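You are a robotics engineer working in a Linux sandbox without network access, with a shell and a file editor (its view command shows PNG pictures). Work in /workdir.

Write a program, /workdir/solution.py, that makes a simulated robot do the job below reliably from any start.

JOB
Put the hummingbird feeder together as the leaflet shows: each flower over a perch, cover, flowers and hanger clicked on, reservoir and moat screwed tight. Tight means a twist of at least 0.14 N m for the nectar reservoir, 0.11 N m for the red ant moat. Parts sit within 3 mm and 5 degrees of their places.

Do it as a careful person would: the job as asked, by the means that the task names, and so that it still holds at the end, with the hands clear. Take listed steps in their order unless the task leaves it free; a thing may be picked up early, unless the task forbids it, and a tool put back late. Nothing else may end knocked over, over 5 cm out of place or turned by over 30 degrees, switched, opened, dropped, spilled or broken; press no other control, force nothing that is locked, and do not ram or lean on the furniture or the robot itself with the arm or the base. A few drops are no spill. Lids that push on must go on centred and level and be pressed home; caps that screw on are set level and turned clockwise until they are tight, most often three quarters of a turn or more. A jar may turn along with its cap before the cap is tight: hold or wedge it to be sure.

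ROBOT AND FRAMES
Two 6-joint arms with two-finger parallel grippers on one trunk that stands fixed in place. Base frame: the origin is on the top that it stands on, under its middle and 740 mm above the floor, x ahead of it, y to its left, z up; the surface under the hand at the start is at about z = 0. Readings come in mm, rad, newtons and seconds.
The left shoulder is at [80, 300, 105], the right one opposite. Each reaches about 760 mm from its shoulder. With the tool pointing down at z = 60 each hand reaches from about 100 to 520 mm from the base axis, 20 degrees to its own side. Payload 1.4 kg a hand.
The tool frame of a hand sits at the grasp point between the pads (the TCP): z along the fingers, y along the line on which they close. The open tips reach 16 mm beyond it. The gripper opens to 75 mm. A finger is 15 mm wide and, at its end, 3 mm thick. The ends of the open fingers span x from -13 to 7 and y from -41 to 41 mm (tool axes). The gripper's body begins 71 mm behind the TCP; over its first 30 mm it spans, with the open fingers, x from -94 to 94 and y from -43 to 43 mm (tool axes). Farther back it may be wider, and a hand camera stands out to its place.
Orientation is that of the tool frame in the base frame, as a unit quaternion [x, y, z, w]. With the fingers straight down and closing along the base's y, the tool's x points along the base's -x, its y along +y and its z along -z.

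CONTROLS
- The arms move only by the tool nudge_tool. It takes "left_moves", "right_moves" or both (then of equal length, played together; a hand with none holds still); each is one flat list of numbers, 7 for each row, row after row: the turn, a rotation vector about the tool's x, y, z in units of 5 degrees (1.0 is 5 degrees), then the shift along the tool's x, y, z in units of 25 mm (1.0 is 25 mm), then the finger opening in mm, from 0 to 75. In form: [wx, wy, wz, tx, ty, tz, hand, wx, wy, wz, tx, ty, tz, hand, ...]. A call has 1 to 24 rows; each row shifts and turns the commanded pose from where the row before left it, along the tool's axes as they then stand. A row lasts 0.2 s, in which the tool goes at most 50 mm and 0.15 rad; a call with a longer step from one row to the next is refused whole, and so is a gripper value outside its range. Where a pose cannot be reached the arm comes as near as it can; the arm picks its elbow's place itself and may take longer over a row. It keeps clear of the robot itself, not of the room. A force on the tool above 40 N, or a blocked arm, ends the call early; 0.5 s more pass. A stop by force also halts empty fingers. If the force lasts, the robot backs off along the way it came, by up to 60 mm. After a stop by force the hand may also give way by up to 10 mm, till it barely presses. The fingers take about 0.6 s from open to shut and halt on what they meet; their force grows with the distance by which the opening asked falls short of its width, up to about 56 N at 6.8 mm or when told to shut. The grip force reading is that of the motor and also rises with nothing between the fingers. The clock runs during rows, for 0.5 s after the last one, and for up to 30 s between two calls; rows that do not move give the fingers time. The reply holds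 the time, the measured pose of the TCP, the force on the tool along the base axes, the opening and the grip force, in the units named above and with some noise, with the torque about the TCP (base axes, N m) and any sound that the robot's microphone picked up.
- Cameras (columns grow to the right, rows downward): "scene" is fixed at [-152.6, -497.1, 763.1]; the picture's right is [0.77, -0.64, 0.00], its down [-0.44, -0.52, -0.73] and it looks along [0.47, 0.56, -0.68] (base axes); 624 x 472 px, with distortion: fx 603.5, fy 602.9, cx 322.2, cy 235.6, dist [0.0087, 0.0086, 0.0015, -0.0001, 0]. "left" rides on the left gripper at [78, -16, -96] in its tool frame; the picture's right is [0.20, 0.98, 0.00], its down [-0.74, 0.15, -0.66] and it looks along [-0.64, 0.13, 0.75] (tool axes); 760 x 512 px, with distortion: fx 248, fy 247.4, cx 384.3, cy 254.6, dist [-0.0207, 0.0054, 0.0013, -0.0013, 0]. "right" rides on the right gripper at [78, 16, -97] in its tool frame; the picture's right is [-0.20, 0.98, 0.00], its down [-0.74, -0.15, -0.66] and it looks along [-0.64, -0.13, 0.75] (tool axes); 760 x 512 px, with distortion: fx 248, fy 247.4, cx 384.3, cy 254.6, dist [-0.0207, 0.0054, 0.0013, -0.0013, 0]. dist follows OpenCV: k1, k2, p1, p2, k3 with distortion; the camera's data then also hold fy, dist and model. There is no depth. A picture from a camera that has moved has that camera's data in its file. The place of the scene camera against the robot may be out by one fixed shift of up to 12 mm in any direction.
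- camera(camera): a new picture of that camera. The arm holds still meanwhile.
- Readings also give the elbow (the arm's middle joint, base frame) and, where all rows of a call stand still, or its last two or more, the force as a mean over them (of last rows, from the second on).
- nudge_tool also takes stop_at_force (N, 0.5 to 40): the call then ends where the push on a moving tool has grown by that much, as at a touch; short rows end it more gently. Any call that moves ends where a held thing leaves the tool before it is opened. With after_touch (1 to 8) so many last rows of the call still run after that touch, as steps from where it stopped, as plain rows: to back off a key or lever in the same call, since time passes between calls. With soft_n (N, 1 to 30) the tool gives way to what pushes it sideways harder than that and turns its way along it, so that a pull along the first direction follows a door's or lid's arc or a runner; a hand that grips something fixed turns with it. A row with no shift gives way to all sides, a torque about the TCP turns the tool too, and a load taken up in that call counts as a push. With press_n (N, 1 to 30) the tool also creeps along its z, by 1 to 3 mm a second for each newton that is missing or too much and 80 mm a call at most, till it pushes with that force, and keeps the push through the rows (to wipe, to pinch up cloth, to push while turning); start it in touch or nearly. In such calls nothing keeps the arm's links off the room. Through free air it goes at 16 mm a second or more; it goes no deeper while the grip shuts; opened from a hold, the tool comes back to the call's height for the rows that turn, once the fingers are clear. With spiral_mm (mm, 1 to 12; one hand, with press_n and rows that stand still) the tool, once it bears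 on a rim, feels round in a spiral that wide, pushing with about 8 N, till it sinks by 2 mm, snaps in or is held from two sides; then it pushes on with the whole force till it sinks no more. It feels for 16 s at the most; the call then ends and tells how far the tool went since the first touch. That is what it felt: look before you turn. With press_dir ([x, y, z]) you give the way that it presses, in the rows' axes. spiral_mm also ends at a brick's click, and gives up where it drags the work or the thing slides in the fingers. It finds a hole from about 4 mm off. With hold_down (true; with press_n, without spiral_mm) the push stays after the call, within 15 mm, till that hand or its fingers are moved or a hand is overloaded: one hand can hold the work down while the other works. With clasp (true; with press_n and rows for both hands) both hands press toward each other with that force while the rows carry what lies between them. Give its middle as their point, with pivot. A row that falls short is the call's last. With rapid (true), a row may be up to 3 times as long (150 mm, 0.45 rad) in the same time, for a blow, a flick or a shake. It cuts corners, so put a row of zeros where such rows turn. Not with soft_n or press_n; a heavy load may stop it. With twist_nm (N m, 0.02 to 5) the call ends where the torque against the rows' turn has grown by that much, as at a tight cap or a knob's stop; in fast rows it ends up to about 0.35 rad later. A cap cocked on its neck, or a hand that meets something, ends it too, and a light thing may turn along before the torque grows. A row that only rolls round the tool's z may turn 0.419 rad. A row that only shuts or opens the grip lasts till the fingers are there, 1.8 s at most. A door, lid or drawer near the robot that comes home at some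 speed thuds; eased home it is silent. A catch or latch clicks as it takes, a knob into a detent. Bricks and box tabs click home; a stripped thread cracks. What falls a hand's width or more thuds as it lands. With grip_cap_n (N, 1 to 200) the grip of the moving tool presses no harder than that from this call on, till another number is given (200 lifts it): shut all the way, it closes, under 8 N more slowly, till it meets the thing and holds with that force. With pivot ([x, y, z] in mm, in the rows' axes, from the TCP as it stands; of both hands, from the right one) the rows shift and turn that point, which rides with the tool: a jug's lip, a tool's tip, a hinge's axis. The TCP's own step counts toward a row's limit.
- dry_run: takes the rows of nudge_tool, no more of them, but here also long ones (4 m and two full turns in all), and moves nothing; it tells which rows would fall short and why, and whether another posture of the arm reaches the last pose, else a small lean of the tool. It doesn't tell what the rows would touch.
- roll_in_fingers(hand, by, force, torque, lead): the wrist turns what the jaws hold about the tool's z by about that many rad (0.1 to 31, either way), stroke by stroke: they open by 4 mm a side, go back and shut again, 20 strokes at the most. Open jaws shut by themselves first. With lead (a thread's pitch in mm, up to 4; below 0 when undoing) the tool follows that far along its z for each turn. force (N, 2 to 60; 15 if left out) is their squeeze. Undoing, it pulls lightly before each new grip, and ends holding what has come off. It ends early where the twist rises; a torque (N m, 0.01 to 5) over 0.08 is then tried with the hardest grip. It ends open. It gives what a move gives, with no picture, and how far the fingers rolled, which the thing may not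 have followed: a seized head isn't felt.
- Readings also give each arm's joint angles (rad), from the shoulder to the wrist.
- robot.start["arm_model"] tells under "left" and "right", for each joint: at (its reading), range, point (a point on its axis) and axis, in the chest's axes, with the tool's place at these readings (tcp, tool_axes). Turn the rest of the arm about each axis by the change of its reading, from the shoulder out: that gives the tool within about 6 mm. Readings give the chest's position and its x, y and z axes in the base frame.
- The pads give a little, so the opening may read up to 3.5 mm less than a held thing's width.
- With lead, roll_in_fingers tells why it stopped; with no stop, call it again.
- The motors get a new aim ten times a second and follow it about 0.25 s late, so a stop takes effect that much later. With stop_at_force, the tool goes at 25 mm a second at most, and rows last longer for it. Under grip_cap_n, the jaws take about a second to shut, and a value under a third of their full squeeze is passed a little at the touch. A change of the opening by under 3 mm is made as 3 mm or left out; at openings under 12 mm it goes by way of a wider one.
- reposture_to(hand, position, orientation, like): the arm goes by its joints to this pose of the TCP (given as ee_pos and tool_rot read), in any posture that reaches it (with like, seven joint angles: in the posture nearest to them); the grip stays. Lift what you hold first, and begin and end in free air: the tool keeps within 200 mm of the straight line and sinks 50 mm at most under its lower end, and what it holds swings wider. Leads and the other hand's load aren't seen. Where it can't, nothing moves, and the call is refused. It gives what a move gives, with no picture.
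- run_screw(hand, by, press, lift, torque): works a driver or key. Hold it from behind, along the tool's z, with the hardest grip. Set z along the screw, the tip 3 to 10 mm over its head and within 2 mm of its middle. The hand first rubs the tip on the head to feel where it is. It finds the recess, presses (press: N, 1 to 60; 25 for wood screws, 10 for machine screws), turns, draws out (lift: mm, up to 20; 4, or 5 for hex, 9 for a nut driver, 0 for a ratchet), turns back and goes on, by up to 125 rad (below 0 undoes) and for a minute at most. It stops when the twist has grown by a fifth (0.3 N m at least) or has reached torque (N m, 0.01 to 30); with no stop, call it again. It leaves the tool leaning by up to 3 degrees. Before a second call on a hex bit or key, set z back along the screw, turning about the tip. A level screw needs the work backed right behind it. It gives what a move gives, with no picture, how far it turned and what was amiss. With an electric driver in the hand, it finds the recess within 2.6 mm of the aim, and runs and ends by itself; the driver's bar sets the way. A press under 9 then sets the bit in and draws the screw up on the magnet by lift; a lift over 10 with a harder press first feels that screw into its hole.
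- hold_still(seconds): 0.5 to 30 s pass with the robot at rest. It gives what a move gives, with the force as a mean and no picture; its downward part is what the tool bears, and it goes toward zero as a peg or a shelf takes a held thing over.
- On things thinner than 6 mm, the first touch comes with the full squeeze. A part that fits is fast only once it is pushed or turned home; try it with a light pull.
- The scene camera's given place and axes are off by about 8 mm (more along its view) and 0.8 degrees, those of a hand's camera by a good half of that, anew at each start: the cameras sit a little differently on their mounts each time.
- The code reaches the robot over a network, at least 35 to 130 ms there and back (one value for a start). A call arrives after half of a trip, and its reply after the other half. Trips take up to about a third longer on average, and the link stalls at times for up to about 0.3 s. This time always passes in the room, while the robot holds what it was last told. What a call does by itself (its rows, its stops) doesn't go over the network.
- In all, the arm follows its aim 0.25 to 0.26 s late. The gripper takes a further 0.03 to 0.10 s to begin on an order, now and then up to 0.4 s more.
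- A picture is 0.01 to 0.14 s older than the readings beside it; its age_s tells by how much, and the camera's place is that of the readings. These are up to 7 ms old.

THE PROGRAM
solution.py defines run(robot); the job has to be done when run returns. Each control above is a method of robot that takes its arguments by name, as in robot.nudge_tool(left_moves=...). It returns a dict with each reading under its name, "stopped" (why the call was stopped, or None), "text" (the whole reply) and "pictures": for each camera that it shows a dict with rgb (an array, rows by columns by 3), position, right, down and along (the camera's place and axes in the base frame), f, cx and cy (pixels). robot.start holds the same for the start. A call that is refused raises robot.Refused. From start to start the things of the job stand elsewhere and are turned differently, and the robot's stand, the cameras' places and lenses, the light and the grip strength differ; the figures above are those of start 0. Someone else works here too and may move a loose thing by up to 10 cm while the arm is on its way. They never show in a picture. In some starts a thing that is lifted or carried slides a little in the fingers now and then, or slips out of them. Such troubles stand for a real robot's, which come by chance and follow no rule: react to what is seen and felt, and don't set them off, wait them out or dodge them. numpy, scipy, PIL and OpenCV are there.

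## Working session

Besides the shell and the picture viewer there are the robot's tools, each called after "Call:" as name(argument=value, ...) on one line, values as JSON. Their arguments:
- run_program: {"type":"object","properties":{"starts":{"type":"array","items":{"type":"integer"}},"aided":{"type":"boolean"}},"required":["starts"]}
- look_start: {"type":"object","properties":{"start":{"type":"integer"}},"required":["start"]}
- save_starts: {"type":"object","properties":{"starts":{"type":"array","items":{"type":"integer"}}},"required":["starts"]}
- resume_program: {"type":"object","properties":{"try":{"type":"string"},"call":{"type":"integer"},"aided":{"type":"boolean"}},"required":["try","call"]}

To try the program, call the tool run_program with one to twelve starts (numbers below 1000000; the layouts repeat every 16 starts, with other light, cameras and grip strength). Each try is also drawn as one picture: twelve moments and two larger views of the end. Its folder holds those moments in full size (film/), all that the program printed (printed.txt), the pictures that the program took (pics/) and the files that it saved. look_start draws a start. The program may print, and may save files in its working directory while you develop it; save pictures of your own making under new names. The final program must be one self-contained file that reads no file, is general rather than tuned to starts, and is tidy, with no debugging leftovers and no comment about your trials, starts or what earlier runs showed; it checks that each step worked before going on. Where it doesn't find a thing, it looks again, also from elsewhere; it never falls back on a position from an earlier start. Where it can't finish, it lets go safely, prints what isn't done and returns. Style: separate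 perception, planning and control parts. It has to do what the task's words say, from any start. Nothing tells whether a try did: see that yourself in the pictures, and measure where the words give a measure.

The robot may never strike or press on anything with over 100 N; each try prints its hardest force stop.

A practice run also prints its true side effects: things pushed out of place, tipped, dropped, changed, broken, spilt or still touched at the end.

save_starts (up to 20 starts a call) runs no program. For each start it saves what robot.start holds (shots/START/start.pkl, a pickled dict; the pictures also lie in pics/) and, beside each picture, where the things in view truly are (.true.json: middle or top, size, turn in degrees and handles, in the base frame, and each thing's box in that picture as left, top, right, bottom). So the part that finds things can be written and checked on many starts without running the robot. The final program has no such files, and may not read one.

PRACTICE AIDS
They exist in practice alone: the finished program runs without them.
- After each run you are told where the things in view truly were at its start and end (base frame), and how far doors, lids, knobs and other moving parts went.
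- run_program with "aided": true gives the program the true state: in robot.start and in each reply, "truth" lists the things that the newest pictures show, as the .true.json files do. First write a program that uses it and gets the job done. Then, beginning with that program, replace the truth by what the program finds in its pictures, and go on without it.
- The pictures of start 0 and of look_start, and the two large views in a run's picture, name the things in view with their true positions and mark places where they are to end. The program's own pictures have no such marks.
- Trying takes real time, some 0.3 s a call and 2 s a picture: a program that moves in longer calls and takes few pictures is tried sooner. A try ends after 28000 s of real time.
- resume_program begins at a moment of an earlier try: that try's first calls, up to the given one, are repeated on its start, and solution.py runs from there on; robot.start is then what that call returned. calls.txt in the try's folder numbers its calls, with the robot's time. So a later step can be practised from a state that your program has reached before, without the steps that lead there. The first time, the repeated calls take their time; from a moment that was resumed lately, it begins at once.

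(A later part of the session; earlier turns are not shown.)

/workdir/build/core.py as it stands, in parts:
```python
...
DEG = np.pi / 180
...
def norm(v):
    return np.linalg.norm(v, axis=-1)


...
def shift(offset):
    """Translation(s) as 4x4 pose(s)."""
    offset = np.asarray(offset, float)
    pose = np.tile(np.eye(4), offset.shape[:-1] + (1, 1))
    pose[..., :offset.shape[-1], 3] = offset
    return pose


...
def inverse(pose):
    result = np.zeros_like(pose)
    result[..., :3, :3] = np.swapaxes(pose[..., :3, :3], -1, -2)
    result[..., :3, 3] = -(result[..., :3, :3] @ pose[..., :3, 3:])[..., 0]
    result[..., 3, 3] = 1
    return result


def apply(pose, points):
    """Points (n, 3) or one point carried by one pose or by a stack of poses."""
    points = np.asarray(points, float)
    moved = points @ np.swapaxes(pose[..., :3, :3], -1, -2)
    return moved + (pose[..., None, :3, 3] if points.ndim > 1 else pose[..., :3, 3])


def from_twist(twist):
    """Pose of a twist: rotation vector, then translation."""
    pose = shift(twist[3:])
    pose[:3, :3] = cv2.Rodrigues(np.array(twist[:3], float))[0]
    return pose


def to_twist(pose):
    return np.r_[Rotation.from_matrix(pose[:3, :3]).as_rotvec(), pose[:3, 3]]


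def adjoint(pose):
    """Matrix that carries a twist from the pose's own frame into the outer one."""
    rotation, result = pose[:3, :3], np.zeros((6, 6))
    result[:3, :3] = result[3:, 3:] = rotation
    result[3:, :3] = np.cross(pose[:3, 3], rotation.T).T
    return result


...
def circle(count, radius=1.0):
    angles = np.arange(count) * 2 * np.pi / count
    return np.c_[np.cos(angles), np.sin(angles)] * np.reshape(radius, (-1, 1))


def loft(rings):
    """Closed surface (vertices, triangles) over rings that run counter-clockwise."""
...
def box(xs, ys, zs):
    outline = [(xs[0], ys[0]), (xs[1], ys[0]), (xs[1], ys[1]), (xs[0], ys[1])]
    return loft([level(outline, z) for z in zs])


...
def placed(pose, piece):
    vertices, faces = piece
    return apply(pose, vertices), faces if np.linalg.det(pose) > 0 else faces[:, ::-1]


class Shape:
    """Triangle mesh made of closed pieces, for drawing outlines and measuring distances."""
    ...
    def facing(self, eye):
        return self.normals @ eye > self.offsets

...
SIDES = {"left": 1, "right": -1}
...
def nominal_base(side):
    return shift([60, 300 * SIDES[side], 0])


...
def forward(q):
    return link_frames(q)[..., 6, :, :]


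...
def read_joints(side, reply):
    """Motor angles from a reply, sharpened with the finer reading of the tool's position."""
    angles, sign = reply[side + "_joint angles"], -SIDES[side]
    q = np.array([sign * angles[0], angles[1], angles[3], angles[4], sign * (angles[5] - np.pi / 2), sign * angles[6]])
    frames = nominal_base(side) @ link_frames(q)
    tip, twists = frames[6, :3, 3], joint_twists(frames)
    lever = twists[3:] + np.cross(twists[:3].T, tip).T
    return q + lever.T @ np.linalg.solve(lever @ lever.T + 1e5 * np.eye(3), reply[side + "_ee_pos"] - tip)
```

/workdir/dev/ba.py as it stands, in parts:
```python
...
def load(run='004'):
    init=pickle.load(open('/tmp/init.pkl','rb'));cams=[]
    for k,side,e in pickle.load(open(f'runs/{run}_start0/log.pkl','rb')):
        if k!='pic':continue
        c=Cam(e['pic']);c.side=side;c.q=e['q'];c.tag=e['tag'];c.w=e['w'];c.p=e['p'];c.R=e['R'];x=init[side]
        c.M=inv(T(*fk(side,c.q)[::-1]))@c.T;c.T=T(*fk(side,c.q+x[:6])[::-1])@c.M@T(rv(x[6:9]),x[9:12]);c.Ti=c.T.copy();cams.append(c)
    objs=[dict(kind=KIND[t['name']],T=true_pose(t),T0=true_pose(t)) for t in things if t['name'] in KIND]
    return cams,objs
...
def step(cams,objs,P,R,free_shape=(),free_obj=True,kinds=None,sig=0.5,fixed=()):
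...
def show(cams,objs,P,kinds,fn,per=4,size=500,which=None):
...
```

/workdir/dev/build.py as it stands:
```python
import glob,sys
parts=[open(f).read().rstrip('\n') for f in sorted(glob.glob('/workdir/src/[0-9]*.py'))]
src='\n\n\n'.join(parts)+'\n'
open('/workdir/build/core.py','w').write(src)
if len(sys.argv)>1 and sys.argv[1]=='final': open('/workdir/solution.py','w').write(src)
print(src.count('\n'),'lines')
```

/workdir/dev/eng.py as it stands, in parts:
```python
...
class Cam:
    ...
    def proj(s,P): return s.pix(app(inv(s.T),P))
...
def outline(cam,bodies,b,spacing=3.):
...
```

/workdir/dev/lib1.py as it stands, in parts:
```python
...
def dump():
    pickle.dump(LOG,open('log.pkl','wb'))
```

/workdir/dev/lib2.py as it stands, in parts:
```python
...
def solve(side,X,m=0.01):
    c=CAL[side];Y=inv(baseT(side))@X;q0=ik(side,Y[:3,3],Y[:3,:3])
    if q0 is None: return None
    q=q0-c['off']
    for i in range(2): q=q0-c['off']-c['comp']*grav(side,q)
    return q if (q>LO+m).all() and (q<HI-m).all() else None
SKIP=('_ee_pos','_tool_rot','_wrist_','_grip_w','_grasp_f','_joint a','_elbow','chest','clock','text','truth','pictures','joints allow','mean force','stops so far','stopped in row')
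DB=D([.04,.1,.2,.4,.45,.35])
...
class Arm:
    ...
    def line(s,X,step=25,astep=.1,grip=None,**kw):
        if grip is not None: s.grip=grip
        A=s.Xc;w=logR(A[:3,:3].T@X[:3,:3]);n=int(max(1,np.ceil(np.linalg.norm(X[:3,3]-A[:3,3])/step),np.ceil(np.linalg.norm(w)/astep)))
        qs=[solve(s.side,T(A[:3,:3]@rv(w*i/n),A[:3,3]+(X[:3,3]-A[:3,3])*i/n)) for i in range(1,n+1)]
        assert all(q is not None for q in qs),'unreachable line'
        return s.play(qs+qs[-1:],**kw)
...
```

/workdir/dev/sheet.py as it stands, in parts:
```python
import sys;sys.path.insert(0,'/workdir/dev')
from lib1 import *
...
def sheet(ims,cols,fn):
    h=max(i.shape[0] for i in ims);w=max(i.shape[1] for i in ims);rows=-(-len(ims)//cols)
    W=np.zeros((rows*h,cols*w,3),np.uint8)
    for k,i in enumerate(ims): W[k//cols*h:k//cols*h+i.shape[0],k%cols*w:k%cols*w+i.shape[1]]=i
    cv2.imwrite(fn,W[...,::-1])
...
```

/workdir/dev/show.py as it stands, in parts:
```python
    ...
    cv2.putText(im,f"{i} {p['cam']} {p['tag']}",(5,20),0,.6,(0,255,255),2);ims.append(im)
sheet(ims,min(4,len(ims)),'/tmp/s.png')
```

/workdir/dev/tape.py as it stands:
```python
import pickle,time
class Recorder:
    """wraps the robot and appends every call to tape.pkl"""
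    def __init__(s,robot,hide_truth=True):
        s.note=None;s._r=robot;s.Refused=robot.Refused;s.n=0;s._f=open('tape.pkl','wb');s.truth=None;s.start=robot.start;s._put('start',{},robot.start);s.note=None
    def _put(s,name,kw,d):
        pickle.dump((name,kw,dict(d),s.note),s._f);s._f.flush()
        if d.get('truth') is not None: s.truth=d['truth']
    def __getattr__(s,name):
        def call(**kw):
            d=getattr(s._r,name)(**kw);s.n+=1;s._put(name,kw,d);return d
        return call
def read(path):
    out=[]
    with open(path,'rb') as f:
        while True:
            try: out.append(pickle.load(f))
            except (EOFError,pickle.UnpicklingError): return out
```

```bash
cd /workdir; cat > src/40_edges.py <<'E'
# ======================================================================================
# Perception: pictures and outlines
# ======================================================================================


@lru_cache(maxsize=None)
def undistortion(fx, fy, cx, cy, distortion, size):
    matrix = np.array([[fx, 0, cx], [0, fy, cy], [0, 0, 1]])
    return cv2.initUndistortRectifyMap(matrix, np.array(distortion), None, matrix, size, cv2.CV_32FC1)


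class Picture:
    """A camera picture, freed of lens distortion."""

    def __init__(self, camera, data):
        self.camera = camera
        self.focal = np.array([data["f"], data.get("fy", data["f"])], float)
        self.centre = np.array([data["cx"], data["cy"]], float)
        self.size = np.array(data["rgb"].shape[1::-1])
        maps = undistortion(*self.focal, *self.centre, tuple(data.get("dist", np.zeros(5))), tuple(self.size))
        self.rgb = cv2.remap(data["rgb"], *maps, cv2.INTER_CUBIC, borderMode=cv2.BORDER_REPLICATE).astype(np.float32)
        self.valid = (maps[0] > 1) & (maps[1] > 1) & (maps[0] < self.size[0] - 2) & (maps[1] < self.size[1] - 2)
        u, _, vt = np.linalg.svd(np.array([data["right"], data["down"], data["along"]], float).T)
        self.stated_pose = shift(data["position"])
        self.stated_pose[:3, :3] = u @ vt

    @cached_property
    def lab(self):
        return cv2.cvtColor(self.rgb / 255, cv2.COLOR_RGB2Lab)

    def pixels(self, points):
        """Where points of the camera frame show in the picture."""
        return points[..., :2] / np.maximum(points[..., 2:], 1) * self.focal + self.centre

    def rays(self, pixels):
        slopes = (pixels - self.centre) / self.focal
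        return np.concatenate([slopes, np.ones_like(slopes[..., :1])], -1)

    def inside(self, pixels, border):
        return ((pixels > border) & (pixels < self.size - 1 - border)).all(-1)


def sample(image, pixels):
    """Values of an image at a 2-D array of pixels; zero outside."""
    return cv2.remap(image, pixels.astype(np.float32), None, cv2.INTER_LINEAR)


def first_hits(slopes, solids):
    """Depth and index of the first of the solids (shape, pose in the camera) that each ray meets."""
    depths, owners = np.full(len(slopes), 1e6), np.full(len(slopes), -1)
    low, high = slopes.min(0), slopes.max(0)
    x, y = slopes.astype(np.float32).T[:, :, None]
    for index, (shape, pose) in enumerate(solids):
        vertices = apply(pose, shape.vertices)
        projected = vertices[:, :2] / np.maximum(vertices[:, 2:], 5)
        if (projected.min(0) > high).any() or (projected.max(0) < low).any():
            continue
        faces = shape.faces[shape.facing(inverse(pose)[:3, 3])]
        faces = faces[(vertices[faces, 2] > 5).all(1)]
        corners = projected[faces]
        least, most = corners.min(1).astype(np.float32), corners.max(1).astype(np.float32)
        ray, face = np.nonzero((x >= least[:, 0]) & (x <= most[:, 0]) & (y >= least[:, 1]) & (y <= most[:, 1]))
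        spokes = corners[face] - slopes[ray, None]
        a, b = spokes[:, [1, 2, 0]], spokes[:, [2, 0, 1]]
        areas = a[..., 1] * b[..., 0] - a[..., 0] * b[..., 1]
        hit = (areas >= 0).all(1) & (areas.sum(1) > 1e-14)
        found = np.full(len(slopes), 1e6)
        np.minimum.at(found, ray[hit], areas[hit].sum(1) / (areas[hit] / vertices[faces[face[hit]], 2]).sum(1))
        owners[found < depths] = index
        depths = np.minimum(depths, found)
    return depths, owners


@dataclass
class Outline:
    """Points on the visible edges of a solid, in its own frame."""
    points: np.ndarray
    normals: np.ndarray
    behind: np.ndarray

    def __getitem__(self, chosen):
        return Outline(self.points[chosen], self.normals[chosen], self.behind[chosen])

    def __len__(self):
        return len(self.points)


def trace(picture, solids, index, most=260):
    """Outline of one of the solids, with the index of the solid that shows beyond each point."""
    shape, pose = solids[index]
    front = shape.facing(inverse(pose)[:3, 3])[shape.edge_faces]
    drawn = (front[:, 0] != front[:, 1]) | (front.all(1) & shape.creases)
    ends = apply(pose, shape.vertices)[np.where(front[:, :1], shape.edges, shape.edges[:, ::-1])[drawn]]
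    ends = ends[(ends[..., 2] > 15).all(1) & picture.inside(picture.pixels(ends), -250).any(1)]
    along = np.diff(picture.pixels(ends), axis=1)[:, 0]
    lengths = norm(along) + 1e-9
    spacing = max(1.5, lengths.sum() / (2 * most))
    stations = np.arange(spacing / 2, lengths.sum(), spacing)
    edge = np.searchsorted(np.cumsum(lengths), stations)
    rest = ((np.cumsum(lengths)[edge] - stations) / lengths[edge])[:, None]
    points = ends[edge, 0] * rest + ends[edge, 1] * (1 - rest)
    normals = along[edge, ::-1] * [-1, 1] / lengths[edge, None]
    shown = picture.inside(picture.pixels(points), 7)
    points, normals = points[shown], normals[shown]
    if not len(points):
        return Outline(points, normals, np.zeros(0, int))
    steps = np.array([0.05, -0.05, 2.5, -1.0])[:, None, None] * normals / picture.focal
    depths, owners = first_hits((points[:, :2] / points[:, 2:] + steps).reshape(-1, 2), solids)
    depths, owners = depths.reshape(4, -1) - points[:, 2], owners.reshape(4, -1)
    seen = (depths[:2].max(0) > -0.6) & (owners[3] == index) & ((owners[2] == index) | (depths[2] > -1))
    return Outline(apply(inverse(pose), points), normals, owners[2])[seen]


def edge_strengths(picture, pixels, normals, contrasts, reach):
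    """Strength of the colour step at each half pixel along the normals.

    A contrast is the direction in Lab of the step that is expected outward, or zero for any step.
    """
    offsets = np.arange(-reach - 1.5, reach + 1.51, 0.5)
    sideways = np.array([-1.0, 0, 1])[:, None] * (normals[:, None, None, ::-1] * [1, -1])
    places = pixels[:, None, None] + offsets[:, None, None] * normals[:, None, None] + sideways
    colours = sample(picture.lab, places.reshape(len(pixels), -1, 2)).reshape(len(pixels), -1, 3, 3).mean(2)
    steps = (colours[:, 4:] - colours[:, :-4] + colours[:, 3:-1] - colours[:, 1:-3]) / 3
    strengths = norm(steps * [0.6, 1, 1])
    expected = np.sqrt(np.maximum((steps * contrasts[:, None]).sum(2), 0) * strengths)
    return offsets[2:-2], np.where(contrasts.any(1)[:, None], expected, strengths)


def find_edges(picture, pixels, normals, contrasts, reach):
    """Offset along the normal and strength of the best edge near each pixel."""
    offsets, strengths = edge_strengths(picture, pixels, normals, contrasts, reach)
    middle = strengths[:, 1:-1]
    scores = middle * (middle >= strengths[:, :-2]) * (middle > strengths[:, 2:])
    best = (scores * np.exp(-0.5 * (offsets[1:-1] / reach) ** 2)).argmax(1) + 1
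    before, peak, after = (strengths[np.arange(len(best)), best + k] for k in (-1, 0, 1))
    found = scores.max(1) > 0
    fine = np.where(found, 0.25 * (before - after) / np.minimum(before - 2 * peak + after, -1e-6), 0)
    return offsets[best] + fine, peak * found


def edge_jacobian(picture, pose, outline):
    """How far each outline point moves along its normal for a twist of the solid."""
    points = apply(pose, outline.points)
    scaled = outline.normals * picture.focal
    gradients = np.c_[scaled, -(scaled * points[:, :2]).sum(1) / points[:, 2]] / points[:, 2:] @ pose[:3, :3]
    return np.c_[np.cross(outline.points, gradients), gradients]
E
python3 dev/build.py; cat > dev/fitfing.py <<'E'
import sys;sys.path[:0]=['/workdir/build','/workdir/dev']
from core import *
import pickle
from sheet import sheet
np.set_printoptions(suppress=True,precision=1,linewidth=160)
# ring: zf,xf,zb,xb,tin,tout,tback
P=np.array([[[-70,-40,-70,-94,2,23,23],[-65,8,-60,-94,3,25,25],[-57,8,-52,-68,0,25,22],[-14,8,-14,-31,0,7,7],[8,8,8,-13,0,4,4],[16,8,16,-6,0,3,3]],
 [[-73,8,-70,-60,0,27,25],[-65,8,-60,-94,0,27,25],[-53,8,-52,-68,0,24,22],[-14,8,-14,-31,0,7,7],[8,8,8,-13,0,4,4],[16,8,16,-6,0,3,3]]],float)
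def pieces(P,w,side):
    out=[]
    for k,sg in enumerate((-1,1)):
        rings=[[(xb,w/2,zb),(xf,w/2+ti,zf),(xf,w/2+to,zf),(xb,w/2+tb,zb)] for zf,xf,zb,xb,ti,to,tb in P[k]]
        out.append(placed(np.diag([1,sg*SIDES[side],1,1.]),loft(rings)))
    return out
def body(w,side): return [placed(np.diag([1,SIDES[side],1,1.]),p) for p in(box((-94,-5),(-46,46),(-100,-71)),box((-25,9),(w/2-34,w/2+27),(-85,-65)))]
def mount(side,d):
    M=inverse(nominal_base(side)@forward(read_joints(side,d)))@Picture(side,d['pictures'][side]).stated_pose;M[:3,3]=[78.2,-16.4*SIDES[side],-96.4];return M
V=[];mounts={}
for s in range(16):
    d=pickle.load(open(f'/workdir/shots/{s}/start.pkl','rb'))
    for side in SIDES: mounts[s,side]=mount(side,d);V.append((s,side,75,Picture(side,d['pictures'][side])))
for k,side,e in pickle.load(open('/workdir/runs/005_start0/log.pkl','rb')):
    if k=='pic' and e['tag']=='fing' and e['w']<70: V+=[(0,side,e['w'],Picture(side,e['pic']))]*2
import tape,glob
for f in sorted(glob.glob('/workdir/runs/040*/tape.pkl')):
    T=[(kw['camera'],d) for n,kw,d,_ in tape.read(f) if n=='camera' and kw['camera']!='scene']
    for side,d in(T[3],T[9]): V.append((int(f.split('start')[1].split('/')[0]),side,75,Picture(side,d['pictures'][side])))
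M0=dict(mounts);keys=list(mounts);P0=P.copy();n=P.size
def vertex_weights(shape,pts):
    E=shape.vertices[shape.edges];d=E[:,1]-E[:,0];t=np.clip(((pts[:,None]-E[:,0])*d).sum(2)/(d*d).sum(1),0,1);j=norm(pts[:,None]-E[:,0]-t[...,None]*d).argmin(1);return shape.edges[j],t[np.arange(len(j)),j]
for it,(R,free) in enumerate([(14,0),(12,0),(10,1),(8,1),(8,1),(6,1),(5,1),(4,1),(3,1),(3,1),(2,1),(2,1),(2,1)]):
    H=np.zeros((n+6*len(keys),)*2);g=np.zeros(len(H));res=[];show=[]
    dV={}
    for side in SIDES:
        base=np.vstack([v for v,f in pieces(P,0,side)]);dV[side]=np.array([np.vstack([v for v,f in pieces(P+e.reshape(P.shape),0,side)])-base for e in np.eye(n)])
    for s,side,w,pic in V:
        sh=Shape(pieces(P,w,side));pose=inverse(mounts[s,side]);o=trace(pic,[(sh,pose),(Shape(body(w,side)),pose)],0);o=o[(o.behind<0)|((o.behind==0)&(o.points[:,0]>4)&(it>3))]
        u=pic.pixels(apply(pose,o.points));off,e=find_edges(pic,u,o.normals,np.outer(o.behind<0,[1,0,0]),R)
        J=edge_jacobian(pic,pose,o);E,t=vertex_weights(sh,o.points);D=dV[side][:,E[:,0]]*(1-t[:,None])+dV[side][:,E[:,1]]*t[:,None]
        J=np.c_[(D*J[:,3:]).sum(2).T*free,J];c=np.r_[np.arange(n),n+6*keys.index((s,side))+np.arange(6)];wt=np.clip(e/6,0,1)**2/(1+(off/(R/3))**2)
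        H[np.ix_(c,c)]+=J.T@(J*wt[:,None]);g[c]+=J.T@(wt*off);res+=list(off[e>4]);show.append((pic,u,o.normals,off,e))
    for i,k in enumerate(keys):
        c=n+6*i+np.arange(6);A=adjoint(inverse(mounts[k]));W=np.diag(1/np.r_[[.008]*3,[2.7]*3]**2)*10;x=to_twist(inverse(M0[k])@mounts[k]);H[np.ix_(c,c)]+=A.T@W@A;g[c]+=A.T@W@x
    sg=np.tile([4,2,4,4,1,3,3.],12);H[range(n),range(n)]+=10/sg**2;g[:n]+=10*(P0-P).ravel()/sg**2
    x=np.linalg.solve(H,g);P=P+x[:n].reshape(P.shape)
    for i,k in enumerate(keys): mounts[k]=inverse(from_twist(x[n+6*i:n+6*i+6]))@mounts[k]
    print(R,np.median(np.abs(res)).round(2),end='; ')
print();print(P);D=np.array([to_twist(inverse(M0[k])@mounts[k]) for k in keys])/([DEG]*3+[1]*3)
print(D[0::2].mean(0),D[1::2].mean(0),D.std(0).round(2).tolist(),D[:2])
ims=[]
for i in(16,5,44,48):
    pic,u,nr,off,e=show[i];im=(255*np.clip(cv2.resize(pic.rgb[190:,100:660],None,fx=1.7,fy=1.7,interpolation=cv2.INTER_CUBIC)/150,0,1)**.6).astype(np.uint8)
    for a,b,c in zip(u,nr,off):
        p=lambda v:tuple((((v-[100,190]+.5)*1.7-.5)*16).astype(int).tolist());cv2.line(im,p(a),p(a+b*c),(0,255,0),1,cv2.LINE_AA,4);cv2.circle(im,p(a),16,(255,0,0),-1,cv2.LINE_AA,4)
    ims.append(im)
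sheet(ims,2,'/tmp/s.png');pickle.dump((P,mounts),open('/tmp/fing.pkl','wb'))
E
OMP_NUM_THREADS=1 python3 dev/fitfing.py
```

```text
444 lines
14 4.53; 12 2.09; 10 1.5; 8 0.74; 8 0.68; 6 0.62; 5 0.56; 4 0.49; 3 0.44; 3 0.39; 2 0.32; 2 0.28; 2 0.27; 
[[[-63.4 -39.3 -72.9 -93.3   2.   23.8  25.3]
  [-63.3   6.9 -59.8 -94.    4.2  24.   25. ]
  [-55.2   6.7 -56.8 -51.6   2.6  24.   22. ]
  [-13.2   6.4 -14.8 -28.3   0.3   6.9   7. ]
  [  9.2   5.5   8.3 -16.   -0.7   3.4   4. ]
  [ 14.3   6.1  17.1  -6.1  -0.4   2.2   2.9]]

 [[-73.    8.  -70.  -60.    0.   27.   25. ]
  [-65.3   6.4 -60.  -94.    0.1  23.5  25. ]
  [-50.6   8.4 -59.  -58.4   1.9  21.3  22. ]
  [-14.2   8.  -16.5 -27.6   0.4   6.4   7. ]
  [  1.5   9.3   5.2 -11.8   2.5   2.4   4. ]
  [ 13.4   7.3  14.2  -2.9   0.5   2.    3. ]]]
[ 0.1  0.  -0.   0.3  0.1  0.8] [-0.   0.   0.1 -0.5 -0.3 -0.3] [0.18, 0.12, 0.21, 2.13, 2.78, 4.6] [[ 0.3 -0.1 -0.  -1.2 -1.6  8.6]
 [-0.3  0.   0.1  0.8  1.8  2.1]]
```

View /tmp/s.png

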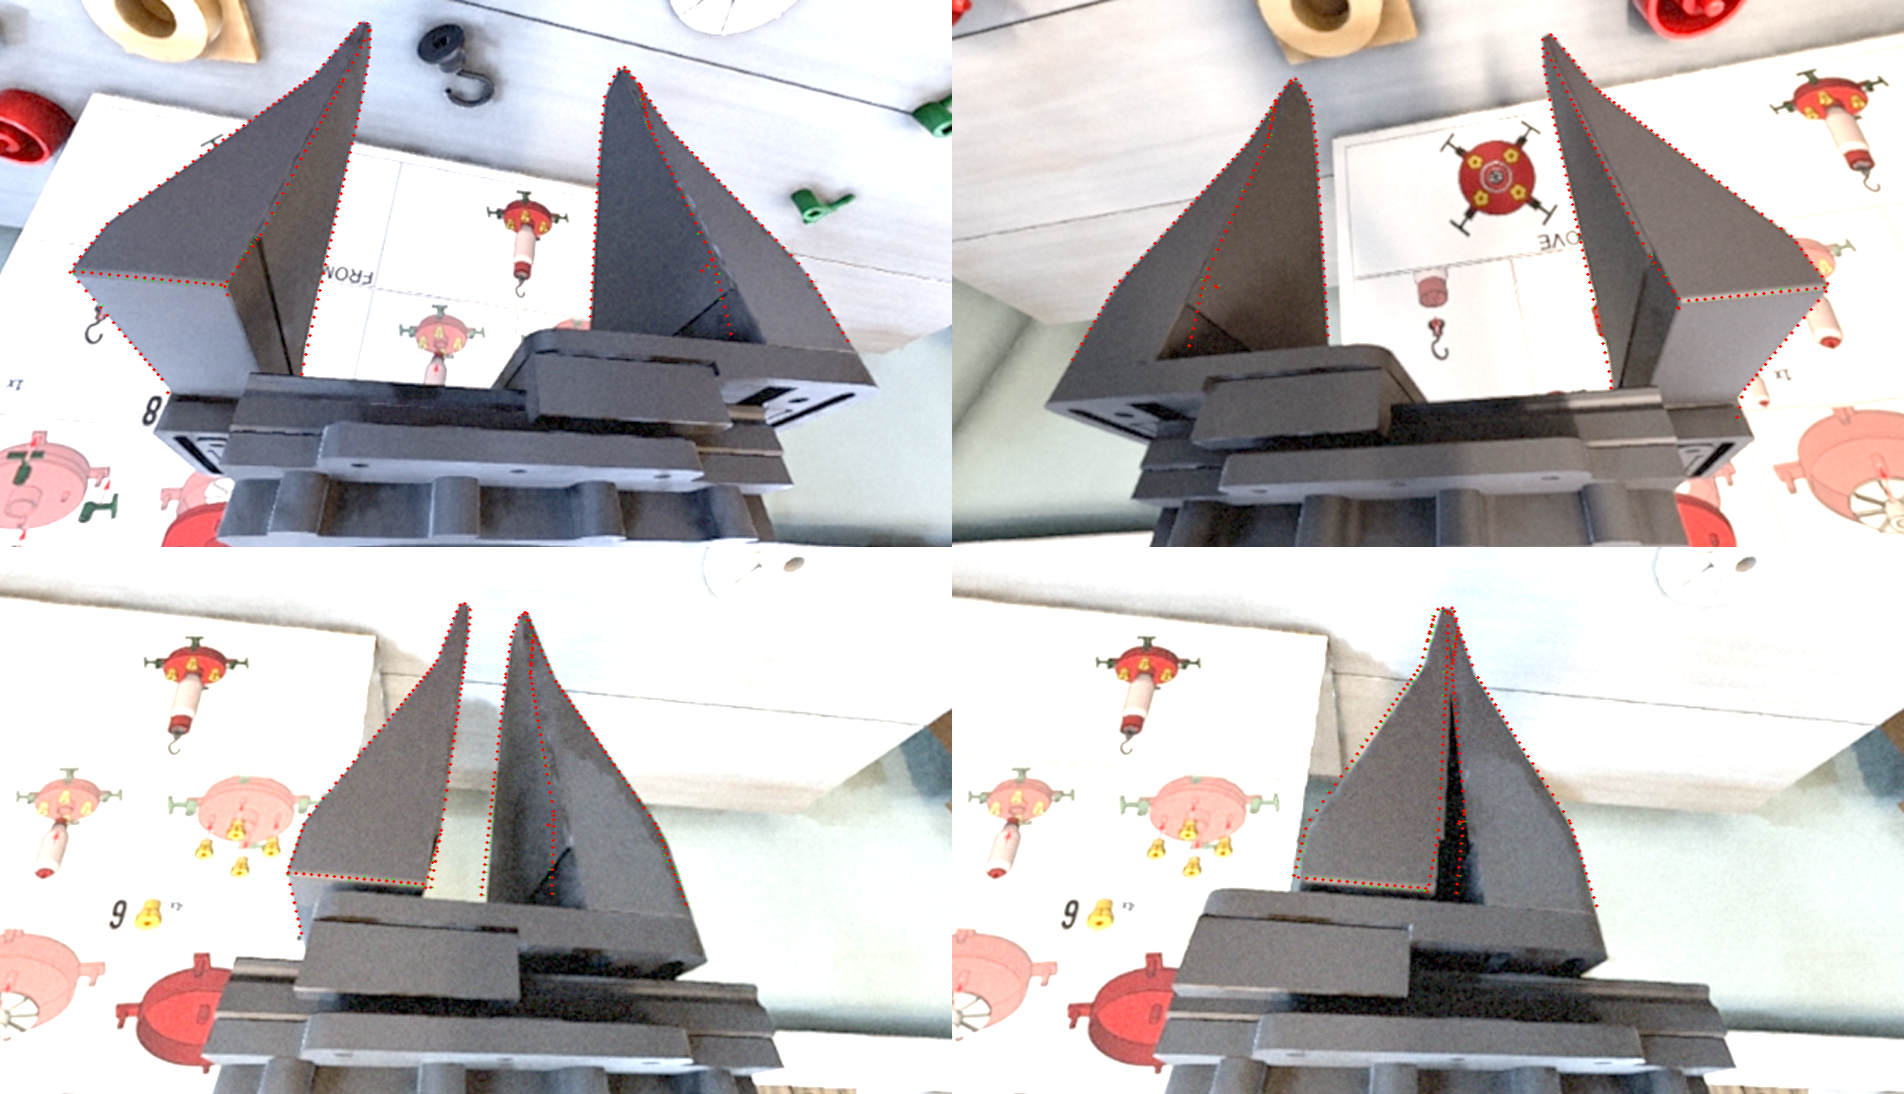

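```bash
cd /workdir; python3 - <<'E'
s=open('dev/fitfing.py').read()
s=s.replace("""P=np.array([[[-70,-40,-70,-94,2,23,23],[-65,8,-60,-94,3,25,25],[-57,8,-52,-68,0,25,22],[-14,8,-14,-31,0,7,7],[8,8,8,-13,0,4,4],[16,8,16,-6,0,3,3]],
 [[-73,8,-70,-60,0,27,25],[-65,8,-60,-94,0,27,25],[-53,8,-52,-68,0,24,22],[-14,8,-14,-31,0,7,7],[8,8,8,-13,0,4,4],[16,8,16,-6,0,3,3]]],float)""",
"""P=np.array([[[-63.4,-40,-63,-94,4,24,24],[-63.3,7,-58,-75,4,24,24],[-55,7,-54,-52,2.6,24,22],[-13.5,7,-15,-28,0,6.7,6.7],[7,7,7,-13,0,3.2,3.2],[15,7,16,-5,0,2.3,2.3]],
 [[-73,7,-70,-75,4,25,24],[-65,7,-58,-75,4,24,24],[-52,7,-54,-52,2.6,22,22],[-13.5,7,-15,-28,0,6.7,6.7],[7,7,7,-13,0,3.2,3.2],[15,7,16,-5,0,2.3,2.3]]],float)""")
s=s.replace("e['w']<70","10<e['w']<70").replace("(o.points[:,0]>4)&","(o.points[:,0]>4)&(o.points[:,2]<-62)&(o.points[:,1]*SIDES[side]<0)&")
s=s.replace("sg=np.tile([4,2,4,4,1,3,3.],12);","""sg=np.tile([4,.01,2,4,.01,3,1.],12).reshape(P.shape);sg[0,:2,4]=2;sg[:,5,0]=.1;sg[:,5,2]=.1;sg=sg.ravel()
    for a in range(21,42): H[np.ix_([a,a+42],[a,a+42])]+=1e5*np.array([[1,-1],[-1,1]])
    """)
s=s.replace("[(14,0),(12,0),(10,1),(8,1),(8,1),(6,1)","[(14,0),(12,0),(10,0),(8,0),(6,0),(4,0),(6,1)")
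open('dev/fitfing.py','w').write(s)
E
OMP_NUM_THREADS=1 python3 dev/fitfing.py
python3 - <<'E'
import sys;sys.path[:0]=['/workdir/dev']
import pickle,cv2,numpy as np
from sheet import sheet,lookat
L=[(s,e) for k,s,e in pickle.load(open('/workdir/runs/004_start0/log.pkl','rb')) if k=='pic']
def cut(i,c,h):
    im=L[i][1]['pic']['rgb'];s=380/(2*h);M=np.array([[-s,0,190+s*c[0]],[0,-s,190+s*c[1]]]);return (255*(cv2.warpAffine(im,M,(380,380),flags=cv2.INTER_CUBIC)/255.)**.7).astype(np.uint8)
from eng import Cam
ims=[]
for i,P,h in((6,[360,-244,15],45),(8,[360,-244,15],45),(24,[447,-42,8],70),(25,[447,-42,8],70),(26,[447,-42,8],70),(27,[155,-69,29],130),(29,[155,-69,29],130),(31,[155,-69,29],130),(45,[422,457,5],80),(12,[349,-336,5],70)):
    ims.append(cut(i,Cam(L[i][1]['pic']).proj(np.array([P],float))[0],h))
sheet(ims,5,'/tmp/s.png')
E
ls /tmp/*.pkl
```

```text
14 4.56; 12 1.09; 10 0.66; 8 0.59; 6 0.6; 4 0.57; 6 0.56; 5 0.31; 4 0.26; 3 0.23; 3 0.22; 2 0.21; 2 0.2; 2 0.2; 
[[[-62.3 -40.  -63.2 -94.    4.   23.7  24. ]
  [-61.9   7.  -58.2 -74.9   4.8  24.4  24. ]
  [-54.2   7.  -54.3 -45.    2.6  24.5  22. ]
  [-12.1   7.  -13.7 -26.9   0.    7.2   6.7]
  [  7.2   7.    6.5 -12.8  -0.    3.8   3.2]
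  [ 15.    7.   16.   -3.3  -0.    2.3   2.3]]

 [[-73.    7.  -70.  -75.    4.   25.   24. ]
  [-65.    7.  -58.  -75.    4.   22.8  24. ]
  [-48.3   7.  -53.3 -55.8   2.6  22.6  22. ]
  [-12.1   7.  -13.7 -26.9  -0.    7.2   6.7]
  [  7.2   7.    6.5 -12.8   0.    3.8   3.2]
  [ 15.    7.   16.   -3.3   0.    2.3   2.3]]]
[ 0.1  0.  -0.  -0.1 -0.6  0.8] [ 0.   0.1  0.1 -0.1 -1.4 -0.6] [0.18, 0.14, 0.23, 2.13, 3.0, 5.42] [[ 0.2 -0.2  0.1 -1.1 -2.9  9.4]
 [-0.2  0.3 -0.1  0.4  1.   2.5]]
/tmp/ba.pkl
/tmp/ba2.pkl
/tmp/ba3.pkl
/tmp/fing.pkl
/tmp/init.pkl
/tmp/poses.pkl
/tmp/poses3.pkl
```

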